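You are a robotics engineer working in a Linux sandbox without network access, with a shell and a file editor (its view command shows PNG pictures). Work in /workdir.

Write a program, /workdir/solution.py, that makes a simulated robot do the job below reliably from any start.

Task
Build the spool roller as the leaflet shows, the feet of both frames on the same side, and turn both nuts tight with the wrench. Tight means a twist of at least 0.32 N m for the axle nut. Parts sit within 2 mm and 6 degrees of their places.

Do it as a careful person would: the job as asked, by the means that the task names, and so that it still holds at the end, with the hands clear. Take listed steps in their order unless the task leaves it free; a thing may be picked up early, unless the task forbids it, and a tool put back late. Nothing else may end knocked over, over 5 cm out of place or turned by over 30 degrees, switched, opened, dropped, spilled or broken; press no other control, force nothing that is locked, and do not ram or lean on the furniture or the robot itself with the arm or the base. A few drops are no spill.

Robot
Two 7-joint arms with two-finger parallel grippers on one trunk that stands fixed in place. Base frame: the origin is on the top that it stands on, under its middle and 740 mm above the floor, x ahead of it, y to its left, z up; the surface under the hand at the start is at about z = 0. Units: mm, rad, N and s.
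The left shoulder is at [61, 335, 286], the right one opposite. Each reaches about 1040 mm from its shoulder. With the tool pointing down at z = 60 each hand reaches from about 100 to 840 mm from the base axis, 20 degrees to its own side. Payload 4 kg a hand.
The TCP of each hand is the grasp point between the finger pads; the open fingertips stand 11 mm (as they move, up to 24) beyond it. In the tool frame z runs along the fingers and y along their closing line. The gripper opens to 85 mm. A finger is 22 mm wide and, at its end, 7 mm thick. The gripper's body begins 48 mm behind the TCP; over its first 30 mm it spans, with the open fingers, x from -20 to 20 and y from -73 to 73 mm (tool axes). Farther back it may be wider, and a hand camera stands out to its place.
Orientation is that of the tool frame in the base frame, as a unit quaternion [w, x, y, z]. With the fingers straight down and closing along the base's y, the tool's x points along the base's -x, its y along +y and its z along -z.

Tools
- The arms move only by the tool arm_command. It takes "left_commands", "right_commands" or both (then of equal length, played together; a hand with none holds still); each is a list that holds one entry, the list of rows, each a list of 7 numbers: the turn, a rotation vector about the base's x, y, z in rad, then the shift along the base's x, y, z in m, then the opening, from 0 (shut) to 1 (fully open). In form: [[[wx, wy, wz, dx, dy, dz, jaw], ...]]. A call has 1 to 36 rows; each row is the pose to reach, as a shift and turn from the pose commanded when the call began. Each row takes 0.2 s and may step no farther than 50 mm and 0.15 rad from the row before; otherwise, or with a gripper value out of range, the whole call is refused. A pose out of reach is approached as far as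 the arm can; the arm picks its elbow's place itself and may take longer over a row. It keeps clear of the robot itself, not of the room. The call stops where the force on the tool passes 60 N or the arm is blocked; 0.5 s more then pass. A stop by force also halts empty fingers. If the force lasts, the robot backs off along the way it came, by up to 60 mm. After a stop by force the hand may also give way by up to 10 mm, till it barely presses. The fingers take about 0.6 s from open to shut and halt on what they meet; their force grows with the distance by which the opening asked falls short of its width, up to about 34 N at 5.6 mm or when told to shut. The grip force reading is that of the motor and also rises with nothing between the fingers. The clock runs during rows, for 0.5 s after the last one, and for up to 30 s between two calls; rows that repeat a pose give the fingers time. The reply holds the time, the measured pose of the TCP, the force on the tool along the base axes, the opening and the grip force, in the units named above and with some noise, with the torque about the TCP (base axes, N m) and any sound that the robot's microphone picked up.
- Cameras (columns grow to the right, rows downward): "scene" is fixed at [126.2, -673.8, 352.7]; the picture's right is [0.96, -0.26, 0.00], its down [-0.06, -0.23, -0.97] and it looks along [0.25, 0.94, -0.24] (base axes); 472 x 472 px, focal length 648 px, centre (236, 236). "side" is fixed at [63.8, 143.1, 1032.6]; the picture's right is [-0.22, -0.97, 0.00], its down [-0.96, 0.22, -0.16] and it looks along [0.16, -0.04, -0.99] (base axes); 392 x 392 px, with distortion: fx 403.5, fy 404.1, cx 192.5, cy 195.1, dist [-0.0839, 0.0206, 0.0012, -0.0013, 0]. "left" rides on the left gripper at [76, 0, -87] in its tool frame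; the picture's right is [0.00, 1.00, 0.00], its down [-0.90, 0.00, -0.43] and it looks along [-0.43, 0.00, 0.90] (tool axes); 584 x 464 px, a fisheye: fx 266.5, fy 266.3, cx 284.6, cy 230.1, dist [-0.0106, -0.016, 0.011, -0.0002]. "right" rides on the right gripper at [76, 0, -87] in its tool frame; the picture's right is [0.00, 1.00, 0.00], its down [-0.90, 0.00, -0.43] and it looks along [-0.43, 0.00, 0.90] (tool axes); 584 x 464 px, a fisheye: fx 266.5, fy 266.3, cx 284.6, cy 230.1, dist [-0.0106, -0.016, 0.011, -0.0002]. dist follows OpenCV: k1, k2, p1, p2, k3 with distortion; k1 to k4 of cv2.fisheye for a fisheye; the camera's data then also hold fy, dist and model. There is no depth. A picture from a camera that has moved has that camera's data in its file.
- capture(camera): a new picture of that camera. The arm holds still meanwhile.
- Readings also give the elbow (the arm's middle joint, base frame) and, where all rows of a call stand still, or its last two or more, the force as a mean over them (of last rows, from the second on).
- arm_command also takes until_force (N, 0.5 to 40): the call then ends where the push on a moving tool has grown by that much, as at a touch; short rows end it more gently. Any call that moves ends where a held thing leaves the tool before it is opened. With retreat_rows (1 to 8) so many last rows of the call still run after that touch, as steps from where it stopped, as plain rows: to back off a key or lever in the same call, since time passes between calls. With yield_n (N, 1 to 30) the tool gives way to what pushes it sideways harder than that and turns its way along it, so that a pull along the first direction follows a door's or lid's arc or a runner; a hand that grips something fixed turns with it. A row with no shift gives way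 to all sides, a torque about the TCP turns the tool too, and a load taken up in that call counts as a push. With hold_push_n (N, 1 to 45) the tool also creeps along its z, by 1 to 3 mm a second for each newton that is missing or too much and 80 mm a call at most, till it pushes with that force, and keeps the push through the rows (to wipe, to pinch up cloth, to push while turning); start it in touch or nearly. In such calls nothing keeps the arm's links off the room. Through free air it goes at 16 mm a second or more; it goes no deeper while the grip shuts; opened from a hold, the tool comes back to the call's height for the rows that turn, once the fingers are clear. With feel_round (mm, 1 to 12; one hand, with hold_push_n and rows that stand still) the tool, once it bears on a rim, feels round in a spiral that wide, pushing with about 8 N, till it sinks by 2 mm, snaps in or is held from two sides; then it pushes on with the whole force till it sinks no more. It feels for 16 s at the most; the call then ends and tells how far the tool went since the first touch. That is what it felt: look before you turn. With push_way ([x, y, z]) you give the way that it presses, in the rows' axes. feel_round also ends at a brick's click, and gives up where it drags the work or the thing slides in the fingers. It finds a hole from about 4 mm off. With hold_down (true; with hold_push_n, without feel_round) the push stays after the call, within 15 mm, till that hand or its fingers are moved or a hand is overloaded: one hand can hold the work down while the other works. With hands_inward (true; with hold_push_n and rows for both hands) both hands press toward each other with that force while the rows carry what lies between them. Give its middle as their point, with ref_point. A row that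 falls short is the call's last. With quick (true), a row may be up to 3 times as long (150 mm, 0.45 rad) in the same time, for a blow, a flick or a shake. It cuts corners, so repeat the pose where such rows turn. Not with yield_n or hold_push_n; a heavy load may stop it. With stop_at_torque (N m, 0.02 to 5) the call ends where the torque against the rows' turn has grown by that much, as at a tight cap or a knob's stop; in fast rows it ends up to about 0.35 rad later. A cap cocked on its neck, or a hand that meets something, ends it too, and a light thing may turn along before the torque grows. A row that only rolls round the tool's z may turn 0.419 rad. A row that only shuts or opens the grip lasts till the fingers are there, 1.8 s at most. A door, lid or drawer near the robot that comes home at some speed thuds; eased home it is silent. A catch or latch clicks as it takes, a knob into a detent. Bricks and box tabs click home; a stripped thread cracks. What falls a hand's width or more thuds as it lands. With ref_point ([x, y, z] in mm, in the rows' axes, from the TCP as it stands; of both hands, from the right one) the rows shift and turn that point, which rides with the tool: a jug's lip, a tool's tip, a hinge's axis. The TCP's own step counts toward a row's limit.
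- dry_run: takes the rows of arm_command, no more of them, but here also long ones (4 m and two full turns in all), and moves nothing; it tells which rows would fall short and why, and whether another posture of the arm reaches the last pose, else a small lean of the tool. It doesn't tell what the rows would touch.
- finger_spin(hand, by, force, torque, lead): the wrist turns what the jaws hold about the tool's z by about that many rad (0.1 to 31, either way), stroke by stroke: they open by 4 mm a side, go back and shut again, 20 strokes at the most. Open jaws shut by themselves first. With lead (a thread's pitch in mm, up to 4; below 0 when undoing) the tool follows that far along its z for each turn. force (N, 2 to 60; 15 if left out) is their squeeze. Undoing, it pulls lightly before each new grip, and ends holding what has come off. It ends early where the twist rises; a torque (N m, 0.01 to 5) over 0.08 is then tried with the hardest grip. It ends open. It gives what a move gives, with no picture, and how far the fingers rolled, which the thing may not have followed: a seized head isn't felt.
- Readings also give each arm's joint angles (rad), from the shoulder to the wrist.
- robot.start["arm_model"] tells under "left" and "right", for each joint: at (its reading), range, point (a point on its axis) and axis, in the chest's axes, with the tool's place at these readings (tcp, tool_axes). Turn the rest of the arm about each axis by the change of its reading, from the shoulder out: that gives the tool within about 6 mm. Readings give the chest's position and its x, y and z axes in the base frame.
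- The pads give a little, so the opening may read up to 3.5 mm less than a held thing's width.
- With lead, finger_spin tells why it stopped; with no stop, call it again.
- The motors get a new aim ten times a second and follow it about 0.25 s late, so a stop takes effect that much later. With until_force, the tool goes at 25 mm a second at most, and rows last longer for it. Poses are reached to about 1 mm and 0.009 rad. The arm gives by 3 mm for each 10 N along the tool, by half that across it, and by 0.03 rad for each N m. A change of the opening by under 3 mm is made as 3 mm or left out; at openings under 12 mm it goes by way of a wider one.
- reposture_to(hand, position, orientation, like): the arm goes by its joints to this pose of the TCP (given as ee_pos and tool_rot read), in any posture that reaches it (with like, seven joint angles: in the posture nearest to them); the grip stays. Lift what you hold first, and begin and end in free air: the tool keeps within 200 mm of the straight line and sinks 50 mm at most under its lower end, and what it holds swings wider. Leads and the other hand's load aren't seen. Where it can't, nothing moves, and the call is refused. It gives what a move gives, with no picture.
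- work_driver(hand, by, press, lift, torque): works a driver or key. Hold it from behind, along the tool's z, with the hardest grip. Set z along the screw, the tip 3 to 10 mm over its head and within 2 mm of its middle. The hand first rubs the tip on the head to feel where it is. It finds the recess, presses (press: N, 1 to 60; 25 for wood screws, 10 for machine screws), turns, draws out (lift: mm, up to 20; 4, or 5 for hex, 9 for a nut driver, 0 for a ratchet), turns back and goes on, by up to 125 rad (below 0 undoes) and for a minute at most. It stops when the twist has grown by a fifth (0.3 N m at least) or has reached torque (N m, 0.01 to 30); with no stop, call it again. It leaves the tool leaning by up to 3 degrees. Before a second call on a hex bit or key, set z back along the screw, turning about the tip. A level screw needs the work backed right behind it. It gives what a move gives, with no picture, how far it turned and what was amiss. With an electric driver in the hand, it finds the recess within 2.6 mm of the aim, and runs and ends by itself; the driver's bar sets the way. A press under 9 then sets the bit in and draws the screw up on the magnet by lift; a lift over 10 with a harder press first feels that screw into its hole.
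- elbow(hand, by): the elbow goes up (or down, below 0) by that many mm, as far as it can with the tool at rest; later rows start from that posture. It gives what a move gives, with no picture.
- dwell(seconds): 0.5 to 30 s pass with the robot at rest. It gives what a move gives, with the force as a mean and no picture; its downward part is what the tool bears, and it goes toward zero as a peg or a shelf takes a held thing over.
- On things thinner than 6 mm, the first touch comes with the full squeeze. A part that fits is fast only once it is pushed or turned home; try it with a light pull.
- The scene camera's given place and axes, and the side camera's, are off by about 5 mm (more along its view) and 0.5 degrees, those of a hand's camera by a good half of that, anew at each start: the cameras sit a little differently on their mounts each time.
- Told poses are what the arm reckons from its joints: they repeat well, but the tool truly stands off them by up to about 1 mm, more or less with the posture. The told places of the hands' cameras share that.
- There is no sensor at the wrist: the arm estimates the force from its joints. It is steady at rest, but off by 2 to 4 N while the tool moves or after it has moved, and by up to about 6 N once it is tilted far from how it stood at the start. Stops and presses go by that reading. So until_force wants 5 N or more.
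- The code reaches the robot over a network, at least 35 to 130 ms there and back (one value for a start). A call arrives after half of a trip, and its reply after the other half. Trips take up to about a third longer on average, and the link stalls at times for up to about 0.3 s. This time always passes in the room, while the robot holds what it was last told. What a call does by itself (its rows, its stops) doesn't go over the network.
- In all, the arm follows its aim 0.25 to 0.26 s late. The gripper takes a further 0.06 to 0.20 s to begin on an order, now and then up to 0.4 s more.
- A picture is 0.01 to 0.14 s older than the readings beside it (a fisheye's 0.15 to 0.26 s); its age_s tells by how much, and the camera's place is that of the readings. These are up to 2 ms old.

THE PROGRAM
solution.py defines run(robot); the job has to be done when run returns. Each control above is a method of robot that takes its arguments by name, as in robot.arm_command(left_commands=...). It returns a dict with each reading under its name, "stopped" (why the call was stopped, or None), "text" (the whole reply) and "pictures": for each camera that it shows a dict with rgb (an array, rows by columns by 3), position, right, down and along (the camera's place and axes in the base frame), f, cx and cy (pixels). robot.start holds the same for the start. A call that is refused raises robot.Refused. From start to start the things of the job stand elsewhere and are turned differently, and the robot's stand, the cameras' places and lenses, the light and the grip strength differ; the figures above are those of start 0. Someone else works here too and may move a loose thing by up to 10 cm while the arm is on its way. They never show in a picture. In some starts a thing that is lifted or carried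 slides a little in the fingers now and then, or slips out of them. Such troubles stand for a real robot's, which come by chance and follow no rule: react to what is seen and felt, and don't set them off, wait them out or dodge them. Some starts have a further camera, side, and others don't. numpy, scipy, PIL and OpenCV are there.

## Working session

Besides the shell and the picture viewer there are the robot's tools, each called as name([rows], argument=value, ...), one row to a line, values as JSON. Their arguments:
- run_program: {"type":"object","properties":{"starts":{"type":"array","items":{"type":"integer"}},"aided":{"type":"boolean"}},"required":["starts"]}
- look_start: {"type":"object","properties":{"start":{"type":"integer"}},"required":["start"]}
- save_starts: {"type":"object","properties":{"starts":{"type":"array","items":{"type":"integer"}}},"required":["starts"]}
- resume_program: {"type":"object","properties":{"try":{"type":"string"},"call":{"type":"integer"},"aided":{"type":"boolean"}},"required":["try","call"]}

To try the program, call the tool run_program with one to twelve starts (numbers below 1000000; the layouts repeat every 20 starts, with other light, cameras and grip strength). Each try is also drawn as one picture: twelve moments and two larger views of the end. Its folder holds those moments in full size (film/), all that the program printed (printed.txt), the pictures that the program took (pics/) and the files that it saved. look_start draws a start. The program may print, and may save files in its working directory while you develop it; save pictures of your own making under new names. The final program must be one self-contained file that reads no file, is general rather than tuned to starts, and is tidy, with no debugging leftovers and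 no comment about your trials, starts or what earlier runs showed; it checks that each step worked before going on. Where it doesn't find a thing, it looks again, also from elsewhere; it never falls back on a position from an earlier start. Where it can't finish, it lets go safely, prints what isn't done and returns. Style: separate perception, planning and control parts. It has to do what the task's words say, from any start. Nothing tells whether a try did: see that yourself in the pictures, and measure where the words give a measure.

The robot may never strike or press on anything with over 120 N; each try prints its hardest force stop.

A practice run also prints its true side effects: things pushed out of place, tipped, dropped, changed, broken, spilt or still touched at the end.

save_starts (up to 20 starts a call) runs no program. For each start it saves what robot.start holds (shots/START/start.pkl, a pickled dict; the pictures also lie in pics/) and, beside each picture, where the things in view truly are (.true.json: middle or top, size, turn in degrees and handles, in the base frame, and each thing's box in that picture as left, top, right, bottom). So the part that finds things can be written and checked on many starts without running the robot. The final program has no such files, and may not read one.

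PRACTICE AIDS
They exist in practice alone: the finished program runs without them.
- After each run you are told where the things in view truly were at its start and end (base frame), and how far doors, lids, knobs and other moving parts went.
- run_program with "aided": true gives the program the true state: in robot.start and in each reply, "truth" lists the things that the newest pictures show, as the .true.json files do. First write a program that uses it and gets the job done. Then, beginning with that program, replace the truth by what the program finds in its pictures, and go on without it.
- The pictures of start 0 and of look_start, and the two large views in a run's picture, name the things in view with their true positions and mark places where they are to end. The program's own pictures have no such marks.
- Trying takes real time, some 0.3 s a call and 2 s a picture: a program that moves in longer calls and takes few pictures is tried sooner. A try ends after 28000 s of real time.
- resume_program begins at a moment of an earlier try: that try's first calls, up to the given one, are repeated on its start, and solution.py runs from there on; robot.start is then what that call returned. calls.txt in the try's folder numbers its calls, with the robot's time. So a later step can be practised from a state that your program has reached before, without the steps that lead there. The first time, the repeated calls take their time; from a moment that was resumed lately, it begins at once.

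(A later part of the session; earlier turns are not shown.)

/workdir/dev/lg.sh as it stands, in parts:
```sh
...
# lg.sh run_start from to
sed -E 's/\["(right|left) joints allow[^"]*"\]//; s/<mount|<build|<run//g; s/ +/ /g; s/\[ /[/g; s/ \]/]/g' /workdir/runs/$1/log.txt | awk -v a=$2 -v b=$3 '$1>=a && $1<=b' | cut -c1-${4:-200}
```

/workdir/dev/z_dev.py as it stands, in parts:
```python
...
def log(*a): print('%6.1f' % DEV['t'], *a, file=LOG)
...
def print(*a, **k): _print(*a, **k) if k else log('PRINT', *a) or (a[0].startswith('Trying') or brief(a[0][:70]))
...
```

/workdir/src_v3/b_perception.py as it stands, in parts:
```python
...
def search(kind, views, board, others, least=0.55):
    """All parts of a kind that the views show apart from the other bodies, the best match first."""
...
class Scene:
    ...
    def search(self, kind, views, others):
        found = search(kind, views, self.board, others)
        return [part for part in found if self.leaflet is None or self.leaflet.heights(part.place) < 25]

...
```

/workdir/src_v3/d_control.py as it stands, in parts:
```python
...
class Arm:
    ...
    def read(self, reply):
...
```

```bash
cd /workdir && cp -r src src_v3 && grep -E "FACTS|STEP|UNLOADED|spin \{|##|jaw goal|believed" runs/012_start154/log.txt | awk '$1>880' | sed -E 's/ +/ /g; s/\[ /[/g; s/ \]/]/g; s/roller\[[^]]*\] y[-0-9.]* t[0-9.]*//' | cut -c1-230 | head -190
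```

```text
 885.2 FACTS 71 after own spin 4.69 nut[306. -40. 120.] y145.0 t0.0 nut[304. -140. 126.] y76.0 t0.0 axle[296. -90. 70.] y-91.0 t0.0  spanner[237. -285. 28.] y-90.0 t2.0
 898.6 ## n5.1
 902.2 FACTS 72 before spin nut[306. -40. 120.] y145.0 t0.0 nut[304. -140. 127.] y76.0 t0.0 axle[296. -90. 70.] y-91.0 t0.0  spanner[237. -285. 28.] y-90.0 t2.0
 964.0 spin {'force': 10.0, 'torque': 0.06} 29.69938476332759 None ['t: 964.0', 'fingers rolled: 17.104', 'strokes: 6']
 964.0 FACTS 73 after spin nut[306. -40. 120.] y145.0 t0.0 nut[304. -140. 123.] y-170.0 t0.0 axle[296. -90. 70.] y-91.0 t0.0  spanner[237. -285. 28.] y-90.0 t2.0
 964.0 ## spin30
 979.7 ## n2.8
 982.9 FACTS 74 before spin nut[306. -40. 120.] y145.0 t0.0 nut[304. -140. 123.] y-170.0 t0.0 axle[296. -90. 70.] y-91.0 t0.0  spanner[237. -285. 28.] y-90.0 t2.0
1050.6 spin {'force': 10.0, 'torque': 0.06} 18.138323798117092 'the twist at the wrist rose to the torque asked for' ['t: 1050.6', 'fingers rolled: 15.638', 'strokes: 7', 'stopped: the twist at the wrist rose to the torque asked f
1050.6 FACTS 75 after spin nut[304. -40. 120.] y146.0 t0.0 nut[306. -140. 120.] y3.0 t0.0 axle[296. -90. 70.] y-89.0 t0.0  spanner[237. -285. 28.] y-90.0 t2.0
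1050.6 ## spin18S
1053.3 FACTS 76 after own spin -1.05 nut[304. -40. 121.] y145.0 t1.0 nut[304. -140. 121.] y63.0 t1.0 axle[295. -90. 70.] y-90.0 t1.0  spanner[237. -285. 28.] y-90.0 t2.0
1063.8 ## n0.1
1069.1 ## |lspan
1077.1 spanner believed spanner [237.21 -360.63 43.32] up s0.55 truth-est [0.05 2.13 -15.42] tilt 2 -74.80069530354581
1077.1 FACTS 78 picked nut[305. -40. 120.] y145.0 t0.0 nut[305. -140. 120.] y63.0 t0.0 spanner[238. -285. 44.] y-89.0 t1.0 axle[296. -90. 70.] y-90.0 t0.0 
1082.3 jaw goal [304.63 -40.65 119.04] -63.814638420435685
1082.3 FACTS 80 hover nut[305. -40. 120.] y145.0 t0.0 nut[305. -140. 120.] y63.0 t0.0 spanner[291. 34. 145.] y-78.0 t1.0 axle[296. -90. 70.] y-90.0 t0.0 
1088.9 FACTS 81 stroke start, pivot [304.63 -40.65 119.04] nut[307. -40. 120.] y145.0 t1.0 nut[306. -140. 120.] y63.0 t1.0 spanner[290. 34. 120.] y-78.0 t1.0 axle[297. -90. 70.] y-91.0 t1.0 
1090.0 STEP 0.04 twist -0.11 lag -0.000 dF [0.6 -3.6 0.9]
1091.0 STEP 0.08 twist -0.01 lag 0.006 dF [1. -3.7 1.3]
1092.0 STEP 0.12 twist 0.08 lag 0.002 dF [-0.1 -3. 1.9]
1092.9 STEP 0.16 twist 0.07 lag 0.001 dF [-0.6 -3.2 1.9]
1092.9 FACTS 82 step nut[307. -40. 120.] y141.0 t1.0 nut[306. -140. 120.] y63.0 t1.0 spanner[302. 36. 119.] y-87.0 t1.0 axle[297. -90. 70.] y-91.0 t1.0 
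1094.0 STEP 0.20 twist -0.09 lag 0.007 dF [1.2 -3.2 3.2]
1095.0 STEP 0.24 twist 0.01 lag 0.004 dF [0.7 -3.1 2.4]
1096.0 STEP 0.28 twist -0.04 lag 0.001 dF [-0.3 -4.1 1.1]
1097.0 STEP 0.32 twist -0.13 lag 0.001 dF [1.3 -4. 1.8]
1097.0 FACTS 83 step nut[307. -40. 120.] y132.0 t1.0 nut[305. -140. 120.] y63.0 t1.0 spanner[314. 35. 119.] y-96.0 t1.0 axle[297. -90. 70.] y-91.0 t1.0 
1098.0 STEP 0.36 twist 0.02 lag -0.000 dF [-1.3 -2.2 1.8]
1099.0 STEP 0.40 twist 0.01 lag 0.004 dF [-0.6 -2.8 1.7]
1100.0 STEP 0.44 twist -0.05 lag 0.003 dF [-0.8 -1.7 1.8]
1100.9 STEP 0.48 twist -0.06 lag 0.000 dF [0.9 -2. 1.]
1100.9 FACTS 84 step nut[307. -40. 120.] y122.0 t1.0 nut[305. -140. 120.] y63.0 t1.0 spanner[326. 33. 119.] y-105.0 t1.0 axle[296. -90. 70.] y-91.0 t1.0 
1102.0 STEP 0.52 twist -0.17 lag 0.000 dF [1.4 -0.4 1.2]
1103.0 STEP 0.56 twist -0.02 lag 0.003 dF [0.4 -2.5 1.9]
1104.0 STEP 0.60 twist 0.04 lag 0.003 dF [0.1 0. 2.6]
1105.0 STEP 0.64 twist 0.02 lag -0.001 dF [0.5 0.1 2.7]
1105.0 FACTS 85 step nut[307. -40. 120.] y113.0 t1.0 nut[306. -140. 120.] y63.0 t1.0 spanner[338. 29. 119.] y-115.0 t1.0 axle[297. -90. 70.] y-91.0 t1.0 
1106.1 STEP 0.68 twist -0.12 lag -0.000 dF [0.5 -1.4 2.1]
1107.1 STEP 0.72 twist -0.01 lag -0.001 dF [0.5 -0.8 2.9]
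1108.1 STEP 0.76 twist -0.05 lag 0.001 dF [1.8 -0.7 1.3]
1109.2 STEP 0.80 twist -0.10 lag -0.000 dF [0.2 0.9 2.1]
1109.2 FACTS 86 step nut[307. -40. 120.] y104.0 t1.0 nut[305. -140. 120.] y63.0 t1.0 spanner[348. 23. 119.] y-124.0 t1.0 axle[296. -90. 70.] y-91.0 t1.0 
1110.3 STEP 0.84 twist -0.04 lag 0.002 dF [0.7 1.2 2.3]
1111.3 STEP 0.88 twist -0.03 lag -0.001 dF [0.5 0.5 1.5]
1112.3 STEP 0.92 twist -0.09 lag -0.000 dF [1.4 0.6 2.1]
1113.2 STEP 0.96 twist -0.10 lag 0.000 dF [1.4 -2.3 0.6]
1113.2 FACTS 87 step nut[306. -40. 120.] y95.0 t0.0 nut[305. -140. 120.] y63.0 t0.0 spanner[357. 15. 119.] y-133.0 t1.0 axle[296. -90. 70.] y-91.0 t0.0 
1114.3 STEP 1.00 twist -0.11 lag 0.001 dF [-0.4 1. 3.1]
1115.3 STEP 1.04 twist -0.04 lag 0.001 dF [1.1 0.4 2.8]
1116.3 STEP 1.08 twist -0.08 lag 0.004 dF [1.2 0. 1.7]
1117.3 STEP 1.12 twist -0.12 lag -0.002 dF [1.8 1. 1.5]
1117.3 FACTS 88 step nut[306. -41. 121.] y86.0 t1.0 nut[305. -141. 120.] y63.0 t1.0 spanner[366. 6. 119.] y-142.0 t1.0 axle[296. -91. 71.] y-91.0 t1.0 
1118.3 UNLOADED twist -0.16
1118.3 FACTS 89 unloaded nut[306. -41. 121.] y86.0 t0.0 nut[305. -141. 120.] y63.0 t0.0 spanner[363. 9. 119.] y-139.0 t1.0 axle[296. -90. 70.] y-91.0 t0.0 
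1118.3 ## flat0.08@1.12
1125.4 FACTS 90 stroke start, pivot [304.63 -40.65 119.04] nut[307. -40. 120.] y86.0 t1.0 nut[306. -140. 120.] y63.0 t1.0 spanner[291. 34. 119.] y-78.0 t1.0 axle[297. -90. 70.] y-91.0 t1.0 
1126.5 STEP 0.04 twist -0.29 lag 0.001 dF [-0.1 -0.5 0.5]
1127.5 STEP 0.08 twist -0.11 lag 0.003 dF [-1.5 -1. 0.5]
1128.5 STEP 0.12 twist 0.10 lag 0.002 dF [-0.1 0.1 0.8]
1129.5 STEP 0.16 twist -0.05 lag 0.004 dF [-0.1 0.7 1.]
1129.5 FACTS 91 step nut[307. -40. 120.] y81.0 t1.0 nut[306. -140. 120.] y63.0 t1.0 spanner[302. 36. 120.] y-87.0 t1.0 axle[297. -90. 70.] y-91.0 t1.0 
1130.5 STEP 0.20 twist 0.14 lag 0.007 dF [-1.3 -0.4 -1.8]
1131.5 STEP 0.24 twist 0.17 lag 0.002 dF [-0.6 1.2 -0.5]
1132.5 STEP 0.28 twist 0.11 lag 0.009 dF [-0.3 1.9 0.9]
1133.5 STEP 0.32 twist 0.23 lag 0.002 dF [-0.6 2.6 0.7]
1133.5 FACTS 92 step nut[308. -40. 120.] y73.0 t1.0 nut[306. -140. 120.] y63.0 t1.0 spanner[314. 35. 119.] y-96.0 t1.0 axle[297. -90. 70.] y-91.0 t1.0 
1134.6 STEP 0.36 twist 0.40 lag 0.008 dF [-1.3 1.9 -0.1]
1134.6 FACTS 93 step nut[308. -40. 120.] y71.0 t1.0 nut[306. -140. 120.] y63.0 t1.0 spanner[317. 35. 119.] y-97.0 t1.0 axle[297. -90. 70.] y-91.0 t1.0 
1135.7 STEP 0.40 twist 0.33 lag 0.009 dF [-1.1 1.6 1.]
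1135.7 FACTS 94 step nut[308. -40. 120.] y69.0 t1.0 nut[306. -140. 120.] y63.0 t1.0 spanner[320. 35. 119.] y-100.0 t1.0 axle[297. -90. 71.] y-91.0 t1.0 
1136.7 STEP 0.44 twist 0.45 lag 0.009 dF [-1. 2.6 0.4]
1136.7 FACTS 95 step nut[308. -40. 120.] y67.0 t1.0 nut[307. -140. 120.] y63.0 t1.0 spanner[322. 34. 119.] y-102.0 t1.0 axle[297. -90. 71.] y-91.0 t1.0 
1137.8 STEP 0.48 twist 0.47 lag 0.012 dF [-1.3 4.2 0.]
1137.8 FACTS 96 step nut[308. -41. 120.] y65.0 t1.0 nut[307. -141. 120.] y63.0 t1.0 spanner[325. 33. 119.] y-104.0 t1.0 axle[297. -90. 71.] y-91.0 t1.0 
1138.9 STEP 0.52 twist 0.42 lag 0.016 dF [-1.5 3.2 0.3]
1138.9 FACTS 97 step nut[308. -41. 120.] y62.0 t1.0 nut[307. -141. 120.] y62.0 t1.0 spanner[328. 32. 119.] y-106.0 t1.0 axle[297. -91. 71.] y-91.0 t1.0 
1140.0 STEP 0.56 twist 0.45 lag 0.013 dF [-0.5 4.1 0.1]
1140.0 FACTS 98 step nut[308. -41. 121.] y60.0 t1.0 nut[306. -141. 120.] y62.0 t1.0 spanner[331. 31. 119.] y-108.0 t1.0 axle[297. -91. 71.] y-91.0 t1.0 
1141.1 STEP 0.60 twist 0.66 lag 0.020 dF [-0.6 1.6 0.8]
1141.1 FACTS 99 step nut[310. -42. 121.] y59.0 t1.0 nut[307. -142. 120.] y62.0 t1.0 spanner[334. 30. 119.] y-109.0 t1.0 axle[298. -91. 71.] y-92.0 t1.0 
1142.1 UNLOADED twist -0.31
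1142.1 FACTS 100 unloaded nut[307. -41. 120.] y60.0 t0.0 nut[305. -141. 120.] y62.0 t0.0 spanner[326. 32. 119.] y-105.0 t1.0 axle[297. -91. 70.] y-91.0 t0.0 
1142.1 ## TIGHT0.66@0.60
1145.2 FACTS 101 after tighten nut[307. -41. 120.] y60.0 t0.0 nut[305. -141. 120.] y62.0 t0.0 spanner[326. 50. 149.] y-105.0 t1.0 axle[297. -91. 70.] y-91.0 t0.0 
1153.5 jaw goal [304.66 -141.61 119.04] 92.48222691606789
1153.5 FACTS 103 hover nut[307. -41. 120.] y60.0 t0.0 nut[305. -141. 120.] y62.0 t0.0 spanner[289. -214. 145.] y80.0 t1.0 axle[297. -91. 70.] y-91.0 t0.0 
1160.1 FACTS 104 stroke start, pivot [304.66 -141.61 119.04] nut[305. -41. 121.] y60.0 t1.0 nut[303. -141. 121.] y63.0 t1.0 spanner[288. -215. 119.] y79.0 t1.0 axle[296. -91. 71.] y-91.0 t1.0 
1161.2 STEP 0.04 twist -0.26 lag 0.004 dF [0.8 0.8 -0.3]
1162.1 STEP 0.08 twist -0.16 lag 0.001 dF [1. 1.8 -0.5]
1163.1 STEP 0.12 twist -0.13 lag 0.004 dF [0.5 1.8 -0.1]
1164.1 STEP 0.16 twist -0.07 lag -0.001 dF [1.1 0.2 0.2]
1164.1 FACTS 105 step nut[305. -41. 121.] y59.0 t2.0 nut[302. -141. 121.] y57.0 t2.0 spanner[276. -212. 120.] y69.0 t1.0 axle[296. -91. 71.] y-91.0 t2.0 
1165.2 STEP 0.20 twist -0.08 lag 0.002 dF [1. 0.8 -0.1]
1166.2 STEP 0.24 twist -0.08 lag -0.001 dF [0.5 -0.3 0.3]
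1167.2 STEP 0.28 twist -0.15 lag 0.001 dF [0.9 0.2 1.3]
1168.2 STEP 0.32 twist -0.01 lag -0.003 dF [2. -0.4 1.]
1168.2 FACTS 106 step nut[305. -41. 121.] y59.0 t1.0 nut[303. -141. 121.] y48.0 t1.0 spanner[266. -207. 119.] y60.0 t1.0 axle[296. -91. 71.] y-91.0 t1.0 
1169.2 STEP 0.36 twist 0.11 lag -0.003 dF [1.7 -1.1 1.3]
1170.2 STEP 0.40 twist 0.06 lag -0.002 dF [2. -0.8 0.7]
1171.2 STEP 0.44 twist 0.07 lag -0.000 dF [1.7 -0.9 -0.3]
1172.2 STEP 0.48 twist -0.04 lag -0.002 dF [1.8 -1.6 0.6]
1172.2 FACTS 107 step nut[305. -41. 121.] y59.0 t1.0 nut[303. -141. 121.] y39.0 t1.0 spanner[256. -200. 119.] y51.0 t1.0 axle[296. -91. 71.] y-91.0 t1.0 
1173.2 STEP 0.52 twist -0.13 lag -0.002 dF [1.2 -2.3 0.9]
1174.2 STEP 0.56 twist -0.17 lag -0.004 dF [0.1 -1.2 1.4]
1175.2 STEP 0.60 twist -0.15 lag -0.002 dF [-0.3 -2.9 0.4]
1176.2 STEP 0.64 twist -0.03 lag -0.003 dF [1.5 -2.4 1.5]
1176.2 FACTS 108 step nut[306. -41. 120.] y59.0 t1.0 nut[304. -141. 121.] y30.0 t1.0 spanner[248. -191. 119.] y42.0 t1.0 axle[297. -90. 70.] y-91.0 t1.0 
1177.4 STEP 0.68 twist -0.17 lag -0.005 dF [0. -0.8 0.]
1178.4 STEP 0.72 twist -0.08 lag -0.003 dF [2.1 -0.5 -0.1]
1179.4 STEP 0.76 twist -0.25 lag 0.001 dF [1.2 -1.7 1.6]
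1180.3 STEP 0.80 twist -0.10 lag -0.001 dF [0. -1.3 -0.3]
1180.3 FACTS 109 step nut[306. -40. 120.] y59.0 t1.0 nut[304. -140. 121.] y21.0 t1.0 spanner[240. -181. 119.] y32.0 t1.0 axle[297. -90. 71.] y-91.0 t1.0 
1181.4 STEP 0.84 twist -0.19 lag -0.002 dF [0.6 -1. -0.1]
1182.4 STEP 0.88 twist -0.00 lag -0.006 dF [-0.6 -2. 0.1]
1183.4 STEP 0.92 twist -0.03 lag -0.003 dF [0.6 -2.4 0.8]
1184.3 STEP 0.96 twist -0.04 lag -0.003 dF [0.2 -2.6 -0.1]
1184.3 FACTS 110 step nut[307. -40. 120.] y59.0 t1.0 nut[304. -140. 122.] y11.0 t1.0 spanner[235. -170. 120.] y23.0 t1.0 axle[297. -90. 71.] y-91.0 t1.0 
1185.4 STEP 1.00 twist -0.03 lag -0.002 dF [0.1 -1.9 -0.1]
1186.4 STEP 1.04 twist 0.19 lag 0.004 dF [-0.1 -3.5 -0.8]
1187.4 STEP 1.08 twist 0.05 lag 0.001 dF [-1.6 -1.8 0.]
1188.4 STEP 1.12 twist 0.24 lag 0.001 dF [-0.7 -3.7 0.7]
1188.4 FACTS 111 step nut[307. -40. 120.] y59.0 t1.0 nut[304. -140. 121.] y2.0 t1.0 spanner[231. -159. 120.] y14.0 t1.0 axle[297. -90. 71.] y-91.0 t1.0 
1189.5 UNLOADED twist -0.19
1189.5 FACTS 112 unloaded nut[307. -40. 120.] y59.0 t1.0 nut[304. -140. 122.] y3.0 t1.0 spanner[232. -163. 119.] y17.0 t1.0 axle[297. -90. 71.] y-91.0 t1.0 
1189.5 ## flat0.24@1.12
1196.5 FACTS 113 stroke start, pivot [304.66 -141.61 119.04] nut[305. -41. 121.] y60.0 t1.0 nut[303. -141. 121.] y3.0 t1.0 spanner[289. -215. 119.] y79.0 t1.0 axle[296. -91. 71.] y-91.0 t1.0 
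1197.7 STEP 0.04 twist 0.11 lag 0.004 dF [1.3 2.5 0.]
1198.6 STEP 0.08 twist 0.38 lag 0.008 dF [2.2 1.3 -0.1]
1198.6 FACTS 114 step nut[305. -41. 121.] y59.0 t1.0 nut[303. -141. 121.] y2.0 t1.0 spanner[283. -214. 119.] y74.0 t1.0 axle[296. -91. 71.] y-91.0 t1.0 
1199.7 STEP 0.12 twist 0.36 lag 0.008 dF [2.6 1.5 0.4]
1199.7 FACTS 115 step nut[305. -41. 121.] y59.0 t1.0 nut[303. -141. 121.] y0.0 t1.0 spanner[281. -213. 119.] y72.0 t2.0 axle[296. -91. 71.] y-91.0 t1.0 
1200.8 STEP 0.16 twist 0.58 lag 0.009 dF [4.3 1.7 -1.5]
1200.8 FACTS 116 step nut[305. -41. 121.] y59.0 t1.0 nut[303. -141. 121.] y-2.0 t1.0 spanner[278. -212. 119.] y70.0 t2.0 axle[296. -91. 71.] y-91.0 t1.0 
1201.9 STEP 0.20 twist 0.54 lag 0.013 dF [3.7 1.6 0.4]
1201.9 FACTS 117 step nut[305. -40. 121.] y59.0 t1.0 nut[302. -140. 121.] y-4.0 t1.0 spanner[275. -211. 119.] y68.0 t2.0 axle[296. -90. 71.] y-91.0 t1.0 
1202.9 STEP 0.24 twist 0.63 lag 0.011 dF [2.6 1.7 -1.1]
1202.9 FACTS 118 step nut[305. -40. 121.] y59.0 t1.0 nut[302. -140. 121.] y-6.0 t1.0 spanner[272. -210. 119.] y66.0 t2.0 axle[295. -90. 71.] y-92.0 t1.0 
1204.1 STEP 0.28 twist 0.70 lag 0.011 dF [3.1 1. -0.5]
1204.1 FACTS 119 step nut[304. -40. 121.] y59.0 t1.0 nut[302. -140. 121.] y-8.0 t1.0 spanner[269. -208. 119.] y64.0 t2.0 axle[295. -90. 71.] y-92.0 t1.0 
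1205.2 STEP 0.32 twist 0.59 lag 0.020 dF [1.8 1. -0.1]
1205.2 FACTS 120 step nut[305. -40. 121.] y59.0 t1.0 nut[302. -140. 121.] y-10.0 t1.0 spanner[267. -207. 119.] y62.0 t2.0 axle[295. -90. 71.] y-92.0 t1.0 
1206.3 STEP 0.36 twist 0.65 lag 0.016 dF [1.1 -0.6 -0.6]
1206.3 FACTS 121 step nut[305. -40. 121.] y59.0 t1.0 nut[302. -140. 121.] y-12.0 t1.0 spanner[264. -206. 119.] y60.0 t2.0 axle[295. -90. 71.] y-92.0 t1.0 
1207.4 STEP 0.40 twist 0.63 lag 0.018 dF [0.9 -1. -0.5]
1207.4 FACTS 122 step nut[305. -40. 121.] y59.0 t1.0 nut[302. -140. 121.] y-14.0 t1.0 spanner[262. -204. 119.] y57.0 t1.0 axle[295. -90. 71.] y-92.0 t1.0 
1208.4 STEP 0.44 twist 0.69 lag 0.018 dF [1.8 -1.1 0.7]
1208.4 FACTS 123 step nut[305. -40. 121.] y59.0 t1.0 nut[302. -140. 121.] y-17.0 t1.0 spanner[259. -202. 119.] y55.0 t1.0 axle[295. -90. 71.] y-92.0 t1.0 
1209.5 STEP 0.48 twist 0.76 lag 0.026 dF [0.8 -1.1 1.7]
1209.5 FACTS 124 step nut[305. -39. 121.] y58.0 t1.0 nut[301. -139. 121.] y-17.0 t1.0 spanner[257. -200. 120.] y54.0 t1.0 axle[295. -89. 71.] y-92.0 t1.0 
1210.6 STEP 0.52 twist 1.07 lag 0.029 dF [0.8 0.7 1.]
1210.6 FACTS 125 step nut[305. -37. 121.] y58.0 t1.0 nut[299. -137. 121.] y-18.0 t1.0 spanner[255. -199. 120.] y54.0 t1.0 axle[293. -87. 71.] y-93.0 t1.0 
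1211.7 UNLOADED twist -0.03
1211.7 FACTS 126 unloaded nut[308. -39. 120.] y58.0 t1.0 nut[303. -139. 120.] y-18.0 t1.0 spanner[261. -203. 119.] y56.0 t1.0 axle[295. -88. 71.] y-93.0 t1.0 
1211.7 ## TIGHT1.07@0.52
1214.7 FACTS 127 after tighten nut[305. -38. 120.] y58.0 t0.0 nut[301. -138. 120.] y-17.0 t0.0 spanner[256. -219. 149.] y56.0 t1.0 axle[294. -88. 70.] y-92.0 t0.0 
1217.1 ## [the spanner slipped out of the fingers]
1219.2 FACTS 128 laid down nut[305. -38. 120.] y58.0 t0.0 nut[301. -138. 120.] y-17.0 t0.0 spanner[242. -208. 17.] y8.0 t180.0 axle[294. -88. 70.] y-92.0 t0.0 
1219.2 ## The spool roller is built and both nuts are tight.
```

```bash
cd /workdir && cat > dev/sp.py <<'E'
import sys,re
f=open('/workdir/runs/%s/log.txt'%sys.argv[1]).read().split('\n'); t0=float(sys.argv[2]) if len(sys.argv)>2 else 0; t1=float(sys.argv[3]) if len(sys.argv)>3 else 1e9
tw=[]
for l in f:
    l=re.sub(r' +',' ',l).replace('[ ','[').replace(' ]',']').strip()
    try: t=float(l.split()[0])
    except: continue
    if not t0<=t<=t1: continue
    m=re.search(r'STEP ([\d.]+) twist ([-\d.]+) lag ([-\d.]+)',l)
    if m: tw.append('%s/%d'%(m[2],float(m[3])*1000)); continue
    if 'FACTS' in l:
        l=re.sub(r'\.(?=[ \]])','',l).replace('.0 ',' ').replace('.0','')
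        l=re.sub(r'roller\[[^]]*\] y\S* t\S*','',l)
        if ' step ' in l and len(tw)<8: continue
        print(l.replace('FACTS ',''),' '.join(tw)); tw=[]
    elif re.search('##|jaw goal|believed|spin \{',l): print(l[:200])
E
python3 dev/sp.py 012_start152 1020 | cut -c1-250; python3 dev/sp.py 012_start162 1080 1260 | cut -c1-250
```

```text
1038.9 ## |lspan
1046.8 spanner believed spanner [237.63 -210.49 44.2] up s0.65 truth-est [-0.26 1.99 -16.2] tilt 2 -74.71627070183699
1046.8 73 picked nut[305 110 120] y141 t0 nut[305 10 120] y133 t0 spanner[238 -135 44] y-89 t2 axle[296 60 70] y-90 t0  
1052.0 jaw goal [304.72 110.64 119.05] -8.497052947119588
1052 75 hover nut[305 110 120] y141 t0 nut[305 10 120] y133 t0 spanner[236 141 145] y-23 t2 axle[296 60 70] y-90 t0  
1058.3 76 stroke start, pivot [304.72 110.64 1195] nut[315 110 121] y140 t6 nut[315 10 121] y133 t6 spanner[235 141 119] y-23 t1 axle[301 60 72] y-90 t6  
1066 78 step nut[314 110 121] y128 t5 nut[313 10 121] y133 t5 spanner[248 162 119] y-41 t1 axle[300 60 72] y-90 t5  -0.11/4 -0.16/-3 -0.22/3 -0.13/2 -0.06/2 0.00/4 -0.06/4 0.21/8
1073.6 80 step nut[308 110 120] y109 t2 nut[307 10 121] y133 t2 spanner[267 176 119] y-59 t2 axle[297 60 71] y-91 t2  0.01/1 -0.14/4 -0.08/0 0.01/7 -0.11/5 -0.17/2 -0.07/6 -0.14/4
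1081.3 82 step nut[308 110 120] y91 t1 nut[307 10 121] y133 t1 spanner[290 185 119] y-77 t1 axle[297 60 71] y-91 t1  -0.02/3 -0.20/5 -0.07/-3 0.01/4 -0.20/2 0.04/2 -0.03/5 0.02/8
1086.1 84 unloaded nut[307 110 120] y81 t1 nut[306 10 120] y133 t1 spanner[298 186 119] y-83 t1 axle[297 60 70] y-91 t1  0.06/4 -0.11/5 -0.06/5 0.22/4
1086.1 ## flat0.22@1.12
1093 85 stroke start, pivot [304.72 110.64 1195] nut[319 110 121] y82 t8 nut[319 10 121] y133 t8 spanner[235 141 120] y-23 t1 axle[303 60 73] y-90 t8  
1099.9 91 unloaded nut[307 111 120] y73 t1 nut[306 11 122] y133 t1 spanner[239 149 119] y-30 t2 axle[297 61 71] y-91 t1  0.11/2 0.29/5 0.39/9 0.47/8 0.54/8 0.66/13
1099.9 ## TIGHT0.66@0.24
1102.8 92 after tighten nut[305 110 120] y73 t0 nut[305 10 120] y133 t0 spanner[223 154 149] y-29 t2 axle[296 60 70] y-90 t0  
1107.8 jaw goal [305.3 10.13 119.05] 67.25100708298355
1107.8 94 hover nut[305 110 120] y73 t0 nut[305 10 120] y133 t0 spanner[258 -49 144] y53 t1 axle[296 60 70] y-90 t0  
1114.1 95 stroke start, pivot [305.3 10.13 1195] nut[312 122 121] y74 t3 nut[312 22 124] y134 t3 spanner[258 -52 120] y53 t2 axle[301 71 73] y-90 t3  
1121.8 97 step nut[313 121 121] y74 t4 nut[314 21 123] y135 t4 spanner[242 -33 119] y35 t2 axle[302 70 72] y-90 t4  0.24/-2 0.17/-3 0.20/-4 0.01/3 -0.08/-2 0.03/-5 0.06/-6 0.21/0
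1129.7 103 step nut[314 119 121] y74 t4 nut[314 19 121] y133 t4 spanner[232 -10 118] y17 t2 axle[302 69 71] y-90 t4  0.34/2 0.44/3 0.53/-2 0.35/3 0.25/4 0.45/-1 0.20/1 0.31/4
1137.5 109 step nut[319 119 121] y74 t7 nut[320 19 121] y133 t7 spanner[230 15 119] y-2 t2 axle[305 69 72] y-90 t7  0.34/6 0.36/6 0.39/3 0.42/3 0.26/1 0.23/5 0.08/1 0.11/1
1142.3 111 unloaded nut[321 119 121] y74 t8 nut[322 19 121] y135 t8 spanner[230 22 119] y-8 t2 axle[305 69 73] y-90 t8  0.20/5 0.21/5 0.21/-1 0.21/5
1142.3 ## flat0.53@1.12
1149.2 112 stroke start, pivot [305.3 10.13 1195] nut[307 120 120] y74 t0 nut[307 20 121] y135 t0 spanner[258 -51 119] y53 t2 axle[298 70 70] y-90 t0  
1156.9 114 step nut[310 120 120] y74 t2 nut[311 20 121] y117 t2 spanner[242 -33 119] y35 t2 axle[300 69 71] y-90 t2  -0.05/-2 0.17/-1 0.08/2 -0.03/-4 -0.02/0 -0.01/0 0.01/0 0.09/0
1164.5 116 step nut[315 119 121] y74 t5 nut[316 19 121] y111 t5 spanner[232 -10 119] y16 t2 axle[302 69 72] y-90 t5  -0.05/2 -0.03/5 0.04/0 0.02/3 -0.04/2 0.08/7 0.13/-1 0.09/2
1172.3 120 step nut[320 119 121] y74 t7 nut[320 19 121] y111 t7 spanner[230 14 118] y-2 t2 axle[305 69 72] y-90 t7  0.28/2 0.19/4 0.24/3 0.20/3 0.31/1 0.24/3 0.12/7 0.16/-1
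1177.1 122 unloaded nut[321 119 121] y74 t8 nut[321 19 121] y111 t8 spanner[230 21 119] y-7 t2 axle[305 69 73] y-90 t8  -0.05/5 -0.09/3 0.07/5 0.03/5
1177.1 ## flat0.31@1.12
1184 123 stroke start, pivot [305.3 10.13 1195] nut[307 120 120] y74 t1 nut[307 20 121] y112 t1 spanner[258 -52 119] y53 t2 axle[298 70 71] y-89 t1  
1191.9 125 step nut[310 120 120] y74 t2 nut[311 20 121] y112 t2 spanner[242 -33 118] y35 t2 axle[300 69 71] y-89 t2  -0.01/-2 0.09/-1 0.08/2 0.11/1 0.13/0 0.16/4 0.10/-2 0.27/0
1199.8 127 step nut[315 119 121] y74 t4 nut[315 19 121] y111 t4 spanner[232 -10 118] y16 t2 axle[302 69 72] y-90 t4  0.16/7 0.16/1 0.05/0 -0.01/3 0.17/2 -0.02/-3 -0.09/1 0.02/2
1207.5 131 step nut[319 119 121] y74 t7 nut[320 19 121] y111 t7 spanner[229 14 118] y-2 t2 axle[304 69 72] y-90 t7  0.09/6 0.23/6 0.35/1 0.14/1 0.13/1 0.25/5 0.28/-1 0.33/5
1212.5 135 unloaded nut[320 119 121] y74 t8 nut[321 19 121] y111 t8 spanner[230 21 119] y-8 t2 axle[305 69 73] y-90 t8  0.28/5 0.29/3 0.17/3 0.29/5
1212.5 ## flat0.35@1.12
1219.4 136 stroke start, pivot [305.3 10.13 1195] nut[306 120 120] y74 t0 nut[307 20 121] y112 t0 spanner[258 -52 120] y53 t2 axle[298 70 71] y-90 t0  
1227 138 step nut[310 120 120] y74 t2 nut[311 20 121] y112 t2 spanner[242 -32 118] y35 t2 axle[300 70 71] y-89 t2  0.04/3 -0.01/-1 -0.11/-2 -0.15/-1 -0.07/0 -0.18/2 0.07/0 -0.04/4
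1228.0 ## ABORT
1083.0 ## n0.8
1088.2 ## |lspan
1096.3 spanner believed spanner [238.03 -360. 43.7] up s0.55 truth-est [-0.81 1.5 -15.7] tilt 2 -74.82694606688557
1096.3 73 picked nut[304 -40 120] y158 t0 nut[306 -140 120] y32 t0 spanner[238 -285 44] y-89 t2 axle[296 -90 70] y-89 t0  
1101.4 jaw goal [305.06 -41.32 118.55] -49.324889013137685
1101.4 75 hover nut[304 -40 120] y158 t0 nut[306 -140 120] y32 t0 spanner[273 28 144] y-64 t2 axle[296 -90 70] y-89 t0  
1107.8 76 stroke start, pivot [3056 -41.32 118.55] nut[306 -40 120] y159 t1 nut[307 -140 120] y32 t1 spanner[271 27 118] y-63 t2 axle[297 -90 70] y-90 t1  
1115.8 78 step nut[307 -40 120] y145 t1 nut[306 -140 120] y31 t1 spanner[295 34 118] y-81 t1 axle[297 -90 70] y-90 t1  0.04/0 -0.01/2 0.16/0 0.09/-1 -0.02/3 0.12/2 0.00/3 0.13/7
1124 83 step nut[307 -40 120] y128 t1 nut[306 -140 120] y30 t1 spanner[318 34 119] y-98 t1 axle[297 -90 70] y-91 t1  0.20/5 0.20/10 0.36/6 0.28/7 0.21/11 0.29/13 0.49/12 0.56/15
1127.2 86 unloaded nut[306 -41 120] y125 t1 nut[306 -141 120] y31 t1 spanner[316 34 118] y-98 t1 axle[296 -91 70] y-90 t1  0.43/14 0.83/14
1127.2 ## TIGHT0.83@0.72
1130.2 87 after tighten nut[305 -41 120] y125 t0 nut[305 -141 120] y31 t0 spanner[314 50 149] y-98 t1 axle[296 -91 70] y-90 t0  
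1133.9 jaw goal [305.33 -141.2 118.55] -116.79079969702404
1133.9 89 hover nut[305 -41 120] y125 t0 nut[305 -141 120] y31 t0 spanner[355 -85 144] y-130 t1 axle[296 -91 70] y-90 t0  
1140.4 90 stroke start, pivot [305.33 -141.2 118.55] nut[306 -41 120] y125 t0 nut[305 -141 120] y31 t0 spanner[356 -85 117] y-131 t7 axle[296 -91 70] y-90 t0  
1148.3 92 step nut[305 -41 120] y125 t0 nut[305 -141 120] y27 t0 spanner[371 -104 117] y-149 t7 axle[296 -91 70] y-90 t0  -0.06/-3 0.03/0 0.00/-3 -0.04/-1 -0.06/-3 0.09/-1 -0.05/-5 -0.03/-4
1156.3 94 step nut[305 -41 120] y125 t0 nut[305 -141 120] y27 t0 spanner[378 -127 117] y-168 t7 axle[296 -91 70] y-90 t0  -0.02/-3 -0.02/-6 0.12/-1 0.03/0 0.17/-5 0.07/3 0.03/5 -0.19/2
1164.2 96 step nut[305 -41 120] y125 t0 nut[304 -141 120] y23 t0 spanner[379 -151 116] y174 t8 axle[296 -91 70] y-90 t0  -0.05/2 -0.23/2 -0.15/2 -0.04/0 -0.06/0 -0.06/2 -0.10/0 -0.08/0
1169.3 98 unloaded nut[305 -41 120] y125 t0 nut[304 -141 120] y19 t0 spanner[378 -158 116] y168 t8 axle[296 -91 70] y-90 t0  0.01/0 -0.10/0 -0.08/-1 0.08/-3
1169.3 ## flat0.17@1.12
1176.3 99 stroke start, pivot [305.33 -141.2 118.55] nut[305 -41 120] y125 t0 nut[305 -141 120] y19 t0 spanner[355 -85 116] y-131 t8 axle[296 -91 70] y-90 t0  
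1184.4 101 step nut[305 -41 120] y125 t0 nut[304 -141 120] y18 t0 spanner[370 -104 116] y-149 t8 axle[296 -91 70] y-90 t0  -0.13/-1 -0.02/0 -0.00/0 0.03/1 0.12/1 0.04/-1 -0.04/0 0.07/-2
1192.4 103 step nut[305 -41 120] y125 t0 nut[305 -141 120] y18 t0 spanner[379 -126 116] y-167 t8 axle[296 -91 70] y-90 t0  -0.01/3 0.16/2 0.16/3 0.10/0 0.19/-1 0.20/5 -0.01/5 0.01/2
1200.4 105 step nut[305 -41 120] y125 t0 nut[305 -141 120] y18 t0 spanner[380 -150 116] y174 t8 axle[296 -91 70] y-90 t0  0.05/4 0.10/6 0.08/-2 -0.07/2 0.05/4 0.09/4 -0.05/-2 -0.11/2
1205.4 107 unloaded nut[305 -41 120] y125 t0 nut[305 -141 120] y18 t0 spanner[378 -158 116] y168 t8 axle[296 -91 70] y-90 t0  0.01/0 -0.13/2 -0.10/3 0.04/3
1205.4 ## flat0.20@1.12
1212.4 108 stroke start, pivot [305.33 -141.2 118.55] nut[305 -41 120] y125 t0 nut[305 -141 120] y18 t0 spanner[355 -85 116] y-131 t8 axle[296 -91 70] y-90 t0  
1220.5 110 step nut[305 -41 120] y125 t0 nut[304 -141 120] y16 t0 spanner[370 -104 116] y-149 t8 axle[296 -91 70] y-90 t0  0.17/4 0.22/2 -0.16/2 0.01/4 0.12/1 0.04/3 0.04/2 -0.10/2
1228.5 112 step nut[305 -41 120] y125 t0 nut[305 -141 120] y16 t0 spanner[379 -126 116] y-167 t8 axle[296 -91 70] y-90 t0  -0.05/1 0.14/4 0.14/1 -0.08/8 0.05/6 0.13/3 0.20/5 0.17/6
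1236.5 115 step nut[305 -41 120] y125 t0 nut[305 -141 120] y16 t0 spanner[380 -150 116] y175 t8 axle[296 -91 70] y-90 t0  0.30/6 0.18/6 0.10/4 -0.01/4 0.06/8 0.13/6 0.06/4 0.03/6
1241.7 117 unloaded nut[305 -41 120] y125 t0 nut[305 -141 120] y16 t0 spanner[378 -158 116] y168 t8 axle[296 -91 70] y-90 t0  0.00/4 -0.03/10 -0.12/7 -0.03/-1
1241.7 ## flat0.30@1.12
1248.7 118 stroke start, pivot [305.33 -141.2 118.55] nut[305 -41 120] y125 t0 nut[305 -141 120] y15 t0 spanner[354 -87 114] y-131 t10 axle[296 -91 70] y-90 t0  
1256.7 120 step nut[305 -41 120] y125 t0 nut[305 -141 120] y15 t0 spanner[368 -105 115] y-149 t10 axle[296 -91 70] y-90 t0  0.14/4 0.02/7 0.11/8 -0.13/8 0.18/1 -0.03/7 -0.05/5 0.10/2/workdir/dev/sp.py:16: SyntaxWarning: invalid escape sequence '\{'
  elif re.search('##|jaw goal|believed|spin \{',l): print(l[:200])
/workdir/dev/sp.py:16: SyntaxWarning: invalid escape sequence '\{'
  elif re.search('##|jaw goal|believed|spin \{',l): print(l[:200])
```

```bash
cd /workdir && sed -i "s/'##|jaw goal|believed|spin \\\\{'/r'##|jaw goal|believed|spin \\\\{'/" dev/sp.py; for s in 152 153 154 155 158 160 162 163; do echo == $s; grep -E "after spin|own spin -|spin<run_down|grip<run_down|spin_down<|jaw goal" runs/012_start$s/log.txt | sed -E 's/ +/ /g; s/\[ /[/g; s/ \]/]/g; s/roller\[.*//; s/axle\[.*//; s/\["(right|left) joints allow[^"]*"\]//; s/<mount|<build|<run//g; s/\.( |\])/\1/g' | cut -c1-210; done
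```

```text
== 152
 629.1 FACTS 50 after spin nut[305 110 124] y168.0 t0.0 nut[305 -145 25] y-90.0 t0.0 
 704.1 FACTS 52 after spin nut[305 110 121] y70.0 t0.0 nut[305 -145 25] y-90.0 t0.0 
 757.2 FACTS 54 after spin nut[304 110 120] y81.0 t0.0 nut[305 -145 25] y-90.0 t0.0 
 758.2 r nudge<grip_down<send_home [306 110.3 143.4] y-188.3 t-0.3 r117 d [0 0 -0.1] F [1.3 1 0.6] T [-0.04 0.42 0.07] w 13.3  W2935
 759.6 r spin_down<send_home<attempt [306.5 110.8 143.8] y-128.3 t-0.1 r150 d [0.5 0.5 0.3] F [-1.1 3.2 -0.2] T [-0.04 0.09 0.07] w 13.3  W2958
 759.6 FACTS 55 after own spin -1.05 nut[306 109 120] y141.0 t0.0 nut[305 -145 25] y-90.0 t0.0 
 882.4 FACTS 60 after spin nut[306 110 120] y140.0 t0.0 nut[304 10 123] y-135.0 t0.0 
 978.1 FACTS 62 after spin nut[304 110 120] y141.0 t0.0 nut[305 10 120] y73.0 t0.0 
 979.3 r nudge<grip_down<send_home [303.5 10.2 142.1] y-172.8 t-0.2 r144 d [0 0 0] F [1.2 -0.2 -0.3] T [0.21 0.3 0.16] w 14.8  W4717
 980.7 r spin_down<send_home<attempt [304 9.8 142.4] y-112.6 t-0.3 r178 d [0.5 -0.4 0.3] F [2 -2.1 0.5] T [0.13 0.31 0.08] w 14.8  W4739
 980.7 FACTS 63 after own spin -1.05 nut[305 110 120] y141.0 t0.0 nut[304 11 120] y133.0 t0.0 
1052.0 jaw goal [304.72 110.64 119.05] -8.497052947119588
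1107.8 jaw goal [305.3 10.13 119.05] 67.25100708298355
== 153
 633.0 FACTS 58 after spin nut[256 10 123] y-80.0 t0.0 nut[255 -245 25] y-90.0 t0.0 
 734.2 FACTS 60 after spin nut[255 10 120] y131.0 t0.0 nut[255 -245 25] y-90.0 t0.0 
 735.4 l nudge<grip_down<send_home [254.5 9.6 141.8] y-156.7 t0.2 r263 d [0 0 0] F [-1.7 0.8 -0.1] T [0.05 -0.18 -0.07] w 14.5  W2582
 736.8 l spin_down<send_home<attempt [254.6 9.4 142.1] y-97.1 t0.0 r297 d [0.1 -0.2 0.3] F [-0.3 2.2 -0.8] T [-0.02 -0.09 -0.2] w 13.2  W2602
 736.8 FACTS 61 after own spin -1.05 nut[254 10 120] y170.0 t0.0 nut[255 -245 25] y-90.0 t0.0 
 855.2 FACTS 66 after spin nut[256 10 120] y169.0 t0.0 nut[255 -90 123] y174.0 t0.0 
 954.0 FACTS 68 after spin nut[255 10 120] y170.0 t0.0 nut[255 -90 120] y-4.0 t0.0 
 955.2 l nudge<grip_down<send_home [255.4 -90.1 142.9] y9.9 t-0.2 r102 d [0 -0.1 0] F [0.9 -0.2 -0.8] T [0.23 0.15 -0.16] w 14.5  W4245
 956.7 l spin_down<send_home<attempt [255.4 -90.2 143.4] y70.0 t-0.1 r134 d [0 -0.2 0.5] F [0.2 -1.9 -0.2] T [0.13 -0.09 -0.13] w 14.5  W4267
 956.7 FACTS 69 after own spin -1.05 nut[254 10 120] y170.0 t0.0 nut[255 -90 120] y-3.0 t0.0 
== 154
 753.4 FACTS 65 after spin nut[306 -40 123] y-120.0 t0.0 nut[305 -295 25] y-90.0 t0.0 
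 840.7 FACTS 67 after spin nut[304 -40 120] y85.0 t0.0 nut[305 -295 25] y-90.0 t0.0 
 842.0 l nudge<grip_down<send_home [305 -40.4 142.8] y55.5 t-0.9 r133 d [-0.1 0 -0.1] F [0.5 -0.4 0.8] T [-0.01 0.09 0.12] w 13.1  W2586
 843.5 l spin_down<send_home<attempt [305.4 -40.4 143] y-244.3 t-1.0 r166 d [0.3 0 0.1] F [-0.1 -0.5 2.8] T [0.14 0.25 -0.03] w 12.8  W2607
 843.5 FACTS 68 after own spin -1.05 nut[306 -40 120] y145.0 t0.0 nut[305 -295 25] y-90.0 t0.0 
 964.0 FACTS 73 after spin nut[306 -40 120] y145.0 t0.0 nut[304 -140 123] y-170.0 t0.0 
1050.6 FACTS 75 after spin nut[304 -40 120] y146.0 t0.0 nut[306 -140 120] y3.0 t0.0 
1051.8 l nudge<grip_down<send_home [303.6 -141.5 142.5] y33.5 t-0.5 r116 d [0.1 -0.1 -0.1] F [1.2 -0.6 2.2] T [-0.07 0.27 0.04] w 12.8  W4047
1053.3 l spin_down<send_home<attempt [303.2 -141.8 143] y-266.5 t-0.2 r150 d [-0.3 -0.4 0.4] F [2.6 -2.3 1.3] T [0.17 0.17 0.08] w 12.8  W4071
1053.3 FACTS 76 after own spin -1.05 nut[304 -40 121] y145.0 t1.0 nut[304 -140 121] y63.0 t1.0 
1082.3 jaw goal [304.63 -40.65 119.04] -63.814638420435685
1153.5 jaw goal [304.66 -141.61 119.04] 92.48222691606789
== 155
 675.6 FACTS 52 after spin nut[490 -45 123] y-20.0 t0.0 nut[745 -45 25] y0.0 t0.0 
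 758.5 FACTS 54 after spin nut[491 -44 120] y-98.0 t0.0 nut[745 -45 25] y0.0 t0.0 
 792.4 FACTS 56 after spin nut[490 -45 120] y171.0 t0.0 nut[745 -45 25] y0.0 t0.0 
 793.5 r nudge<grip_down<send_home [489.3 -44.7 142.9] y-176.7 t0.2 r155 d [0 0 0] F [0.6 -0.3 -2] T [0.19 0.05 0.04] w 14.5  W2808
 795.0 r spin_down<send_home<attempt [489.8 -45.1 143.2] y-116.5 t0.2 r190 d [0.5 -0.4 0.3] F [-2.6 -1.6 -0.3] T [-0.07 -0.2 0.15] w 12.8  W2828
 795.0 FACTS 57 after own spin -1.05 nut[490 -43 120] y-147.0 t1.0 nut[745 -45 25] y0.0 t0.0 
 940.7 FACTS 63 after spin nut[490 -44 120] y-147.0 t0.0 nut[590 -44 124] y170.0 t0.0 
1021.2 FACTS 65 after spin nut[490 -44 120] y-147.0 t0.0 nut[590 -45 121] y120.0 t0.0 
1070.1 FACTS 67 after spin nut[490 -45 120] y-146.0 t0.0 nut[590 -45 120] y160.0 t0.0 
1071.4 r nudge<grip_down<send_home [590.8 -46.2 142.8] y-169.3 t0.1 r163 d [-0.1 0.2 0] F [0.2 0.2 -0.4] T [0.21 -0.05 0.11] w 13.2  W4858
1072.9 r spin_down<send_home<attempt [591 -46 143] y-109.3 t0.1 r201 d [0.1 0.4 0.2] F [-1.5 0.2 0.5] T [0.11 -0.24 -0.01] w 12.8  W4883
1072.9 FACTS 68 after own spin -1.05 nut[491 -45 120] y-147.0 t0.0 nut[591 -45 120] y-139.0 t0.0 
== 158
 600.5 FACTS 50 after spin nut[305 59 124] y49.0 t0.0 nut[305 -195 25] y-90.0 t0.0 
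 691.5 FACTS 52 after spin nut[305 59 120] y119.0 t0.0 nut[305 -195 25] y-90.0 t0.0 
 724.8 FACTS 54 after spin nut[304 60 120] y68.0 t0.0 nut[305 -195 25] y-90.0 t0.0 
 726.0 r nudge<grip_down<send_home [305.7 59.6 143] y-49.3 t0.1 r243 d [0 0 0] F [-0.1 -0.8 1] T [0.05 -0.03 -0.11] w 14.9  W2346
 727.4 r spin_down<send_home<attempt [305.7 59.4 143.1] y10.4 t-0.3 r276 d [0 -0.2 0.1] F [0.1 -0.2 0.9] T [-0.29 0.03 -0.13] w 13.3  W2361
 727.4 FACTS 55 after own spin -1.05 nut[306 59 120] y101.0 t0.0 nut[305 -195 25] y-90.0 t0.0 
 857.9 FACTS 60 after spin nut[306 59 120] y101.0 t0.0 nut[304 -41 124] y35.0 t0.0 
 947.9 FACTS 62 after spin nut[306 60 120] y101.0 t0.0 nut[304 -40 121] y-85.0 t0.0 
 986.7 FACTS 64 after spin nut[306 60 120] y101.0 t0.0 nut[305 -40 120] y68.0 t0.0 
 987.7 r nudge<grip_down<send_home [305.5 -40.4 143.1] y-217.2 t0.2 r116 d [-0.1 -0.2 0] F [0.6 -0.9 0.5] T [-0.2 0.2 -0.04] w 14.3  W4392
 989.1 r spin_down<send_home<attempt [306.1 -40.3 143.3] y-157.3 t0.2 r151 d [0.5 -0.1 0.2] F [-0.5 0 0.1] T [-0.1 0.04 -0.33] w 13.3  W4410
 989.1 FACTS 65 after own spin -1.05 nut[305 59 120] y102.0 t0.0 nut[306 -41 120] y113.0 t0.0 
1060.8 jaw goal [304.15 59.26 119.12] -49.357788657653714
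1099.1 jaw goal [304.65 -40.22 119.12] 81.8706388861071
== 160
 757.8 FACTS 60 after spin nut[305 160 123] y-110.0 t0.0 nut[305 -95 25] y-90.0 t0.0 
 845.0 FACTS 62 after spin nut[304 160 120] y80.0 t0.0 nut[305 -95 25] y-90.0 t0.0 
 846.2 r nudge<grip_down<send_home [305.5 159.9 143.7] y-189.8 t-0.8 r112 d [0 0 0] F [1.2 -0.3 0.9] T [-0.03 0.13 0.04] w 12.8  W2839
 847.7 r spin_down<send_home<attempt [306.1 160.1 144] y-129.4 t-0.5 r147 d [0.6 0.2 0.3] F [-1 -0.1 0.3] T [0.08 -0.09 -0.09] w 13.3  W2865
 847.7 FACTS 63 after own spin -1.05 nut[306 160 120] y140.0 t0.0 nut[305 -95 25] y-90.0 t0.0 
 969.5 FACTS 68 after spin nut[306 160 120] y139.0 t0.0 nut[304 60 123] y-130.0 t0.0 
1055.5 FACTS 70 after spin nut[306 160 120] y139.0 t0.0 nut[304 60 120] y61.0 t0.0 
1056.7 r nudge<grip_down<send_home [304.6 60.1 143] y-161.6 t-0.8 r144 d [0 0 0.1] F [-1.1 -1.2 0.8] T [0.19 -0.17 0.16] w 14.5  W4525
1058.2 r spin_down<send_home<attempt [304.8 59.7 143.3] y-101.6 t-0.9 r177 d [0.2 -0.4 0.4] F [0.9 -1 -1] T [-0.01 -0.03 -0.01] w 13.3  W4549
1058.2 FACTS 71 after own spin -1.05 nut[305 160 120] y140.0 t0.0 nut[305 60 120] y108.0 t0.0 
1092.3 jaw goal [304.43 159.8 118.77] 50.78516345325735
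1151.7 jaw goal [304.56 60.31 118.77] 78.26450416318997
== 162
 742.9 FACTS 60 after spin nut[306 -40 123] y-60.0 t0.0 nut[305 -295 25] y-90.0 t0.0 
 846.3 FACTS 62 after spin nut[304 -40 120] y136.0 t0.0 nut[305 -295 25] y-90.0 t0.0 
 847.6 l nudge<grip_down<send_home [306.1 -40.5 142.1] y69.8 t-0.3 r145 d [0 0 -0.1] F [-0.3 0.5 -0.4] T [-0.34 0.08 0.1] w 14.8  W2608
 849.1 l spin_down<send_home<attempt [305.5 -40.8 142.3] y-230.4 t-0.5 r178 d [-0.6 -0.3 0.1] F [0.6 1 -1.6] T [-0.32 0.14 0] w 13.3  W2624
 849.1 FACTS 63 after own spin -1.05 nut[304 -40 120] y158.0 t0.0 nut[305 -295 25] y-90.0 t0.0 
 969.0 FACTS 68 after spin nut[305 -40 120] y157.0 t0.0 nut[305 -140 123] y-171.0 t0.0 
1070.4 FACTS 70 after spin nut[304 -40 120] y158.0 t0.0 nut[306 -140 120] y0.0 t0.0 
1071.7 l nudge<grip_down<send_home [306.5 -139.6 141.4] y63.4 t-0.5 r141 d [-0.1 0 -0.1] F [-0.4 0.3 -1.3] T [-0.08 0.15 -0.01] w 14.8  W4118
1073.2 l spin_down<send_home<attempt [306.4 -140 141.8] y-236.1 t-0.5 r176 d [-0.2 -0.4 0.3] F [-0.4 -0.2 -0.9] T [-0.14 0.01 0.17] w 13.3  W4142
1073.2 FACTS 71 after own spin -1.05 nut[305 -40 120] y158.0 t0.0 nut[306 -140 120] y32.0 t0.0 
1101.4 jaw goal [305.06 -41.32 118.55] -49.324889013137685
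1133.9 jaw goal [305.33 -141.2 118.55] -116.79079969702404
== 163
 639.6 FACTS 50 after spin nut[256 110 123] y-31.0 t0.0 nut[255 -145 25] y-90.0 t0.0 
 725.9 FACTS 52 after spin nut[254 110 120] y79.0 t0.0 nut[255 -145 25] y-90.0 t0.0 
 727.2 r nudge<grip_down<send_home [255 109.2 143.2] y-250.2 t-0.2 r56 d [-0.1 -0.1 -0.1] F [0.7 0.1 -2.1] T [-0.05 -0.07 0.01] w 13.3  W2541
 728.7 r spin_down<send_home<attempt [255.4 108.9 143.3] y-190.2 t-0.0 r89 d [0.3 -0.4 0] F [0.3 -0.1 1.6] T [0.02 -0.03 0.12] w 12.9  W2562
 728.7 FACTS 53 after own spin -1.05 nut[256 109 120] y140.0 t0.0 nut[255 -145 25] y-90.0 t0.0 
 904.3 FACTS 67 after spin nut[255 110 120] y140.0 t0.0 nut[255 10 123] y-140.0 t0.0 
 988.7 FACTS 69 after spin nut[254 110 120] y140.0 t0.0 nut[256 10 120] y80.0 t0.0 
 989.9 l nudge<grip_down<send_home [256.2 9.6 143.2] y50.8 t-0.2 r134 d [-0.2 0.1 0] F [-0.7 0.2 -1.1] T [0.13 -0.08 -0.09] w 13.3  W4230
 991.4 l spin_down<send_home<attempt [256 9.5 143.4] y-249.1 t-0.2 r168 d [-0.4 0 0.2] F [-1 -0.4 -0.7] T [0.26 0.16 0.08] w 12.9  W4256
 991.4 FACTS 70 after own spin -1.05 nut[255 110 120] y140.0 t0.0 nut[256 10 120] y141.0 t0.0 
1020.8 jaw goal [254.57 107.89 119.04] -69.97730624563611
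1344.0 jaw goal [254.44 105.34 119.04] -71.13238857785844
```

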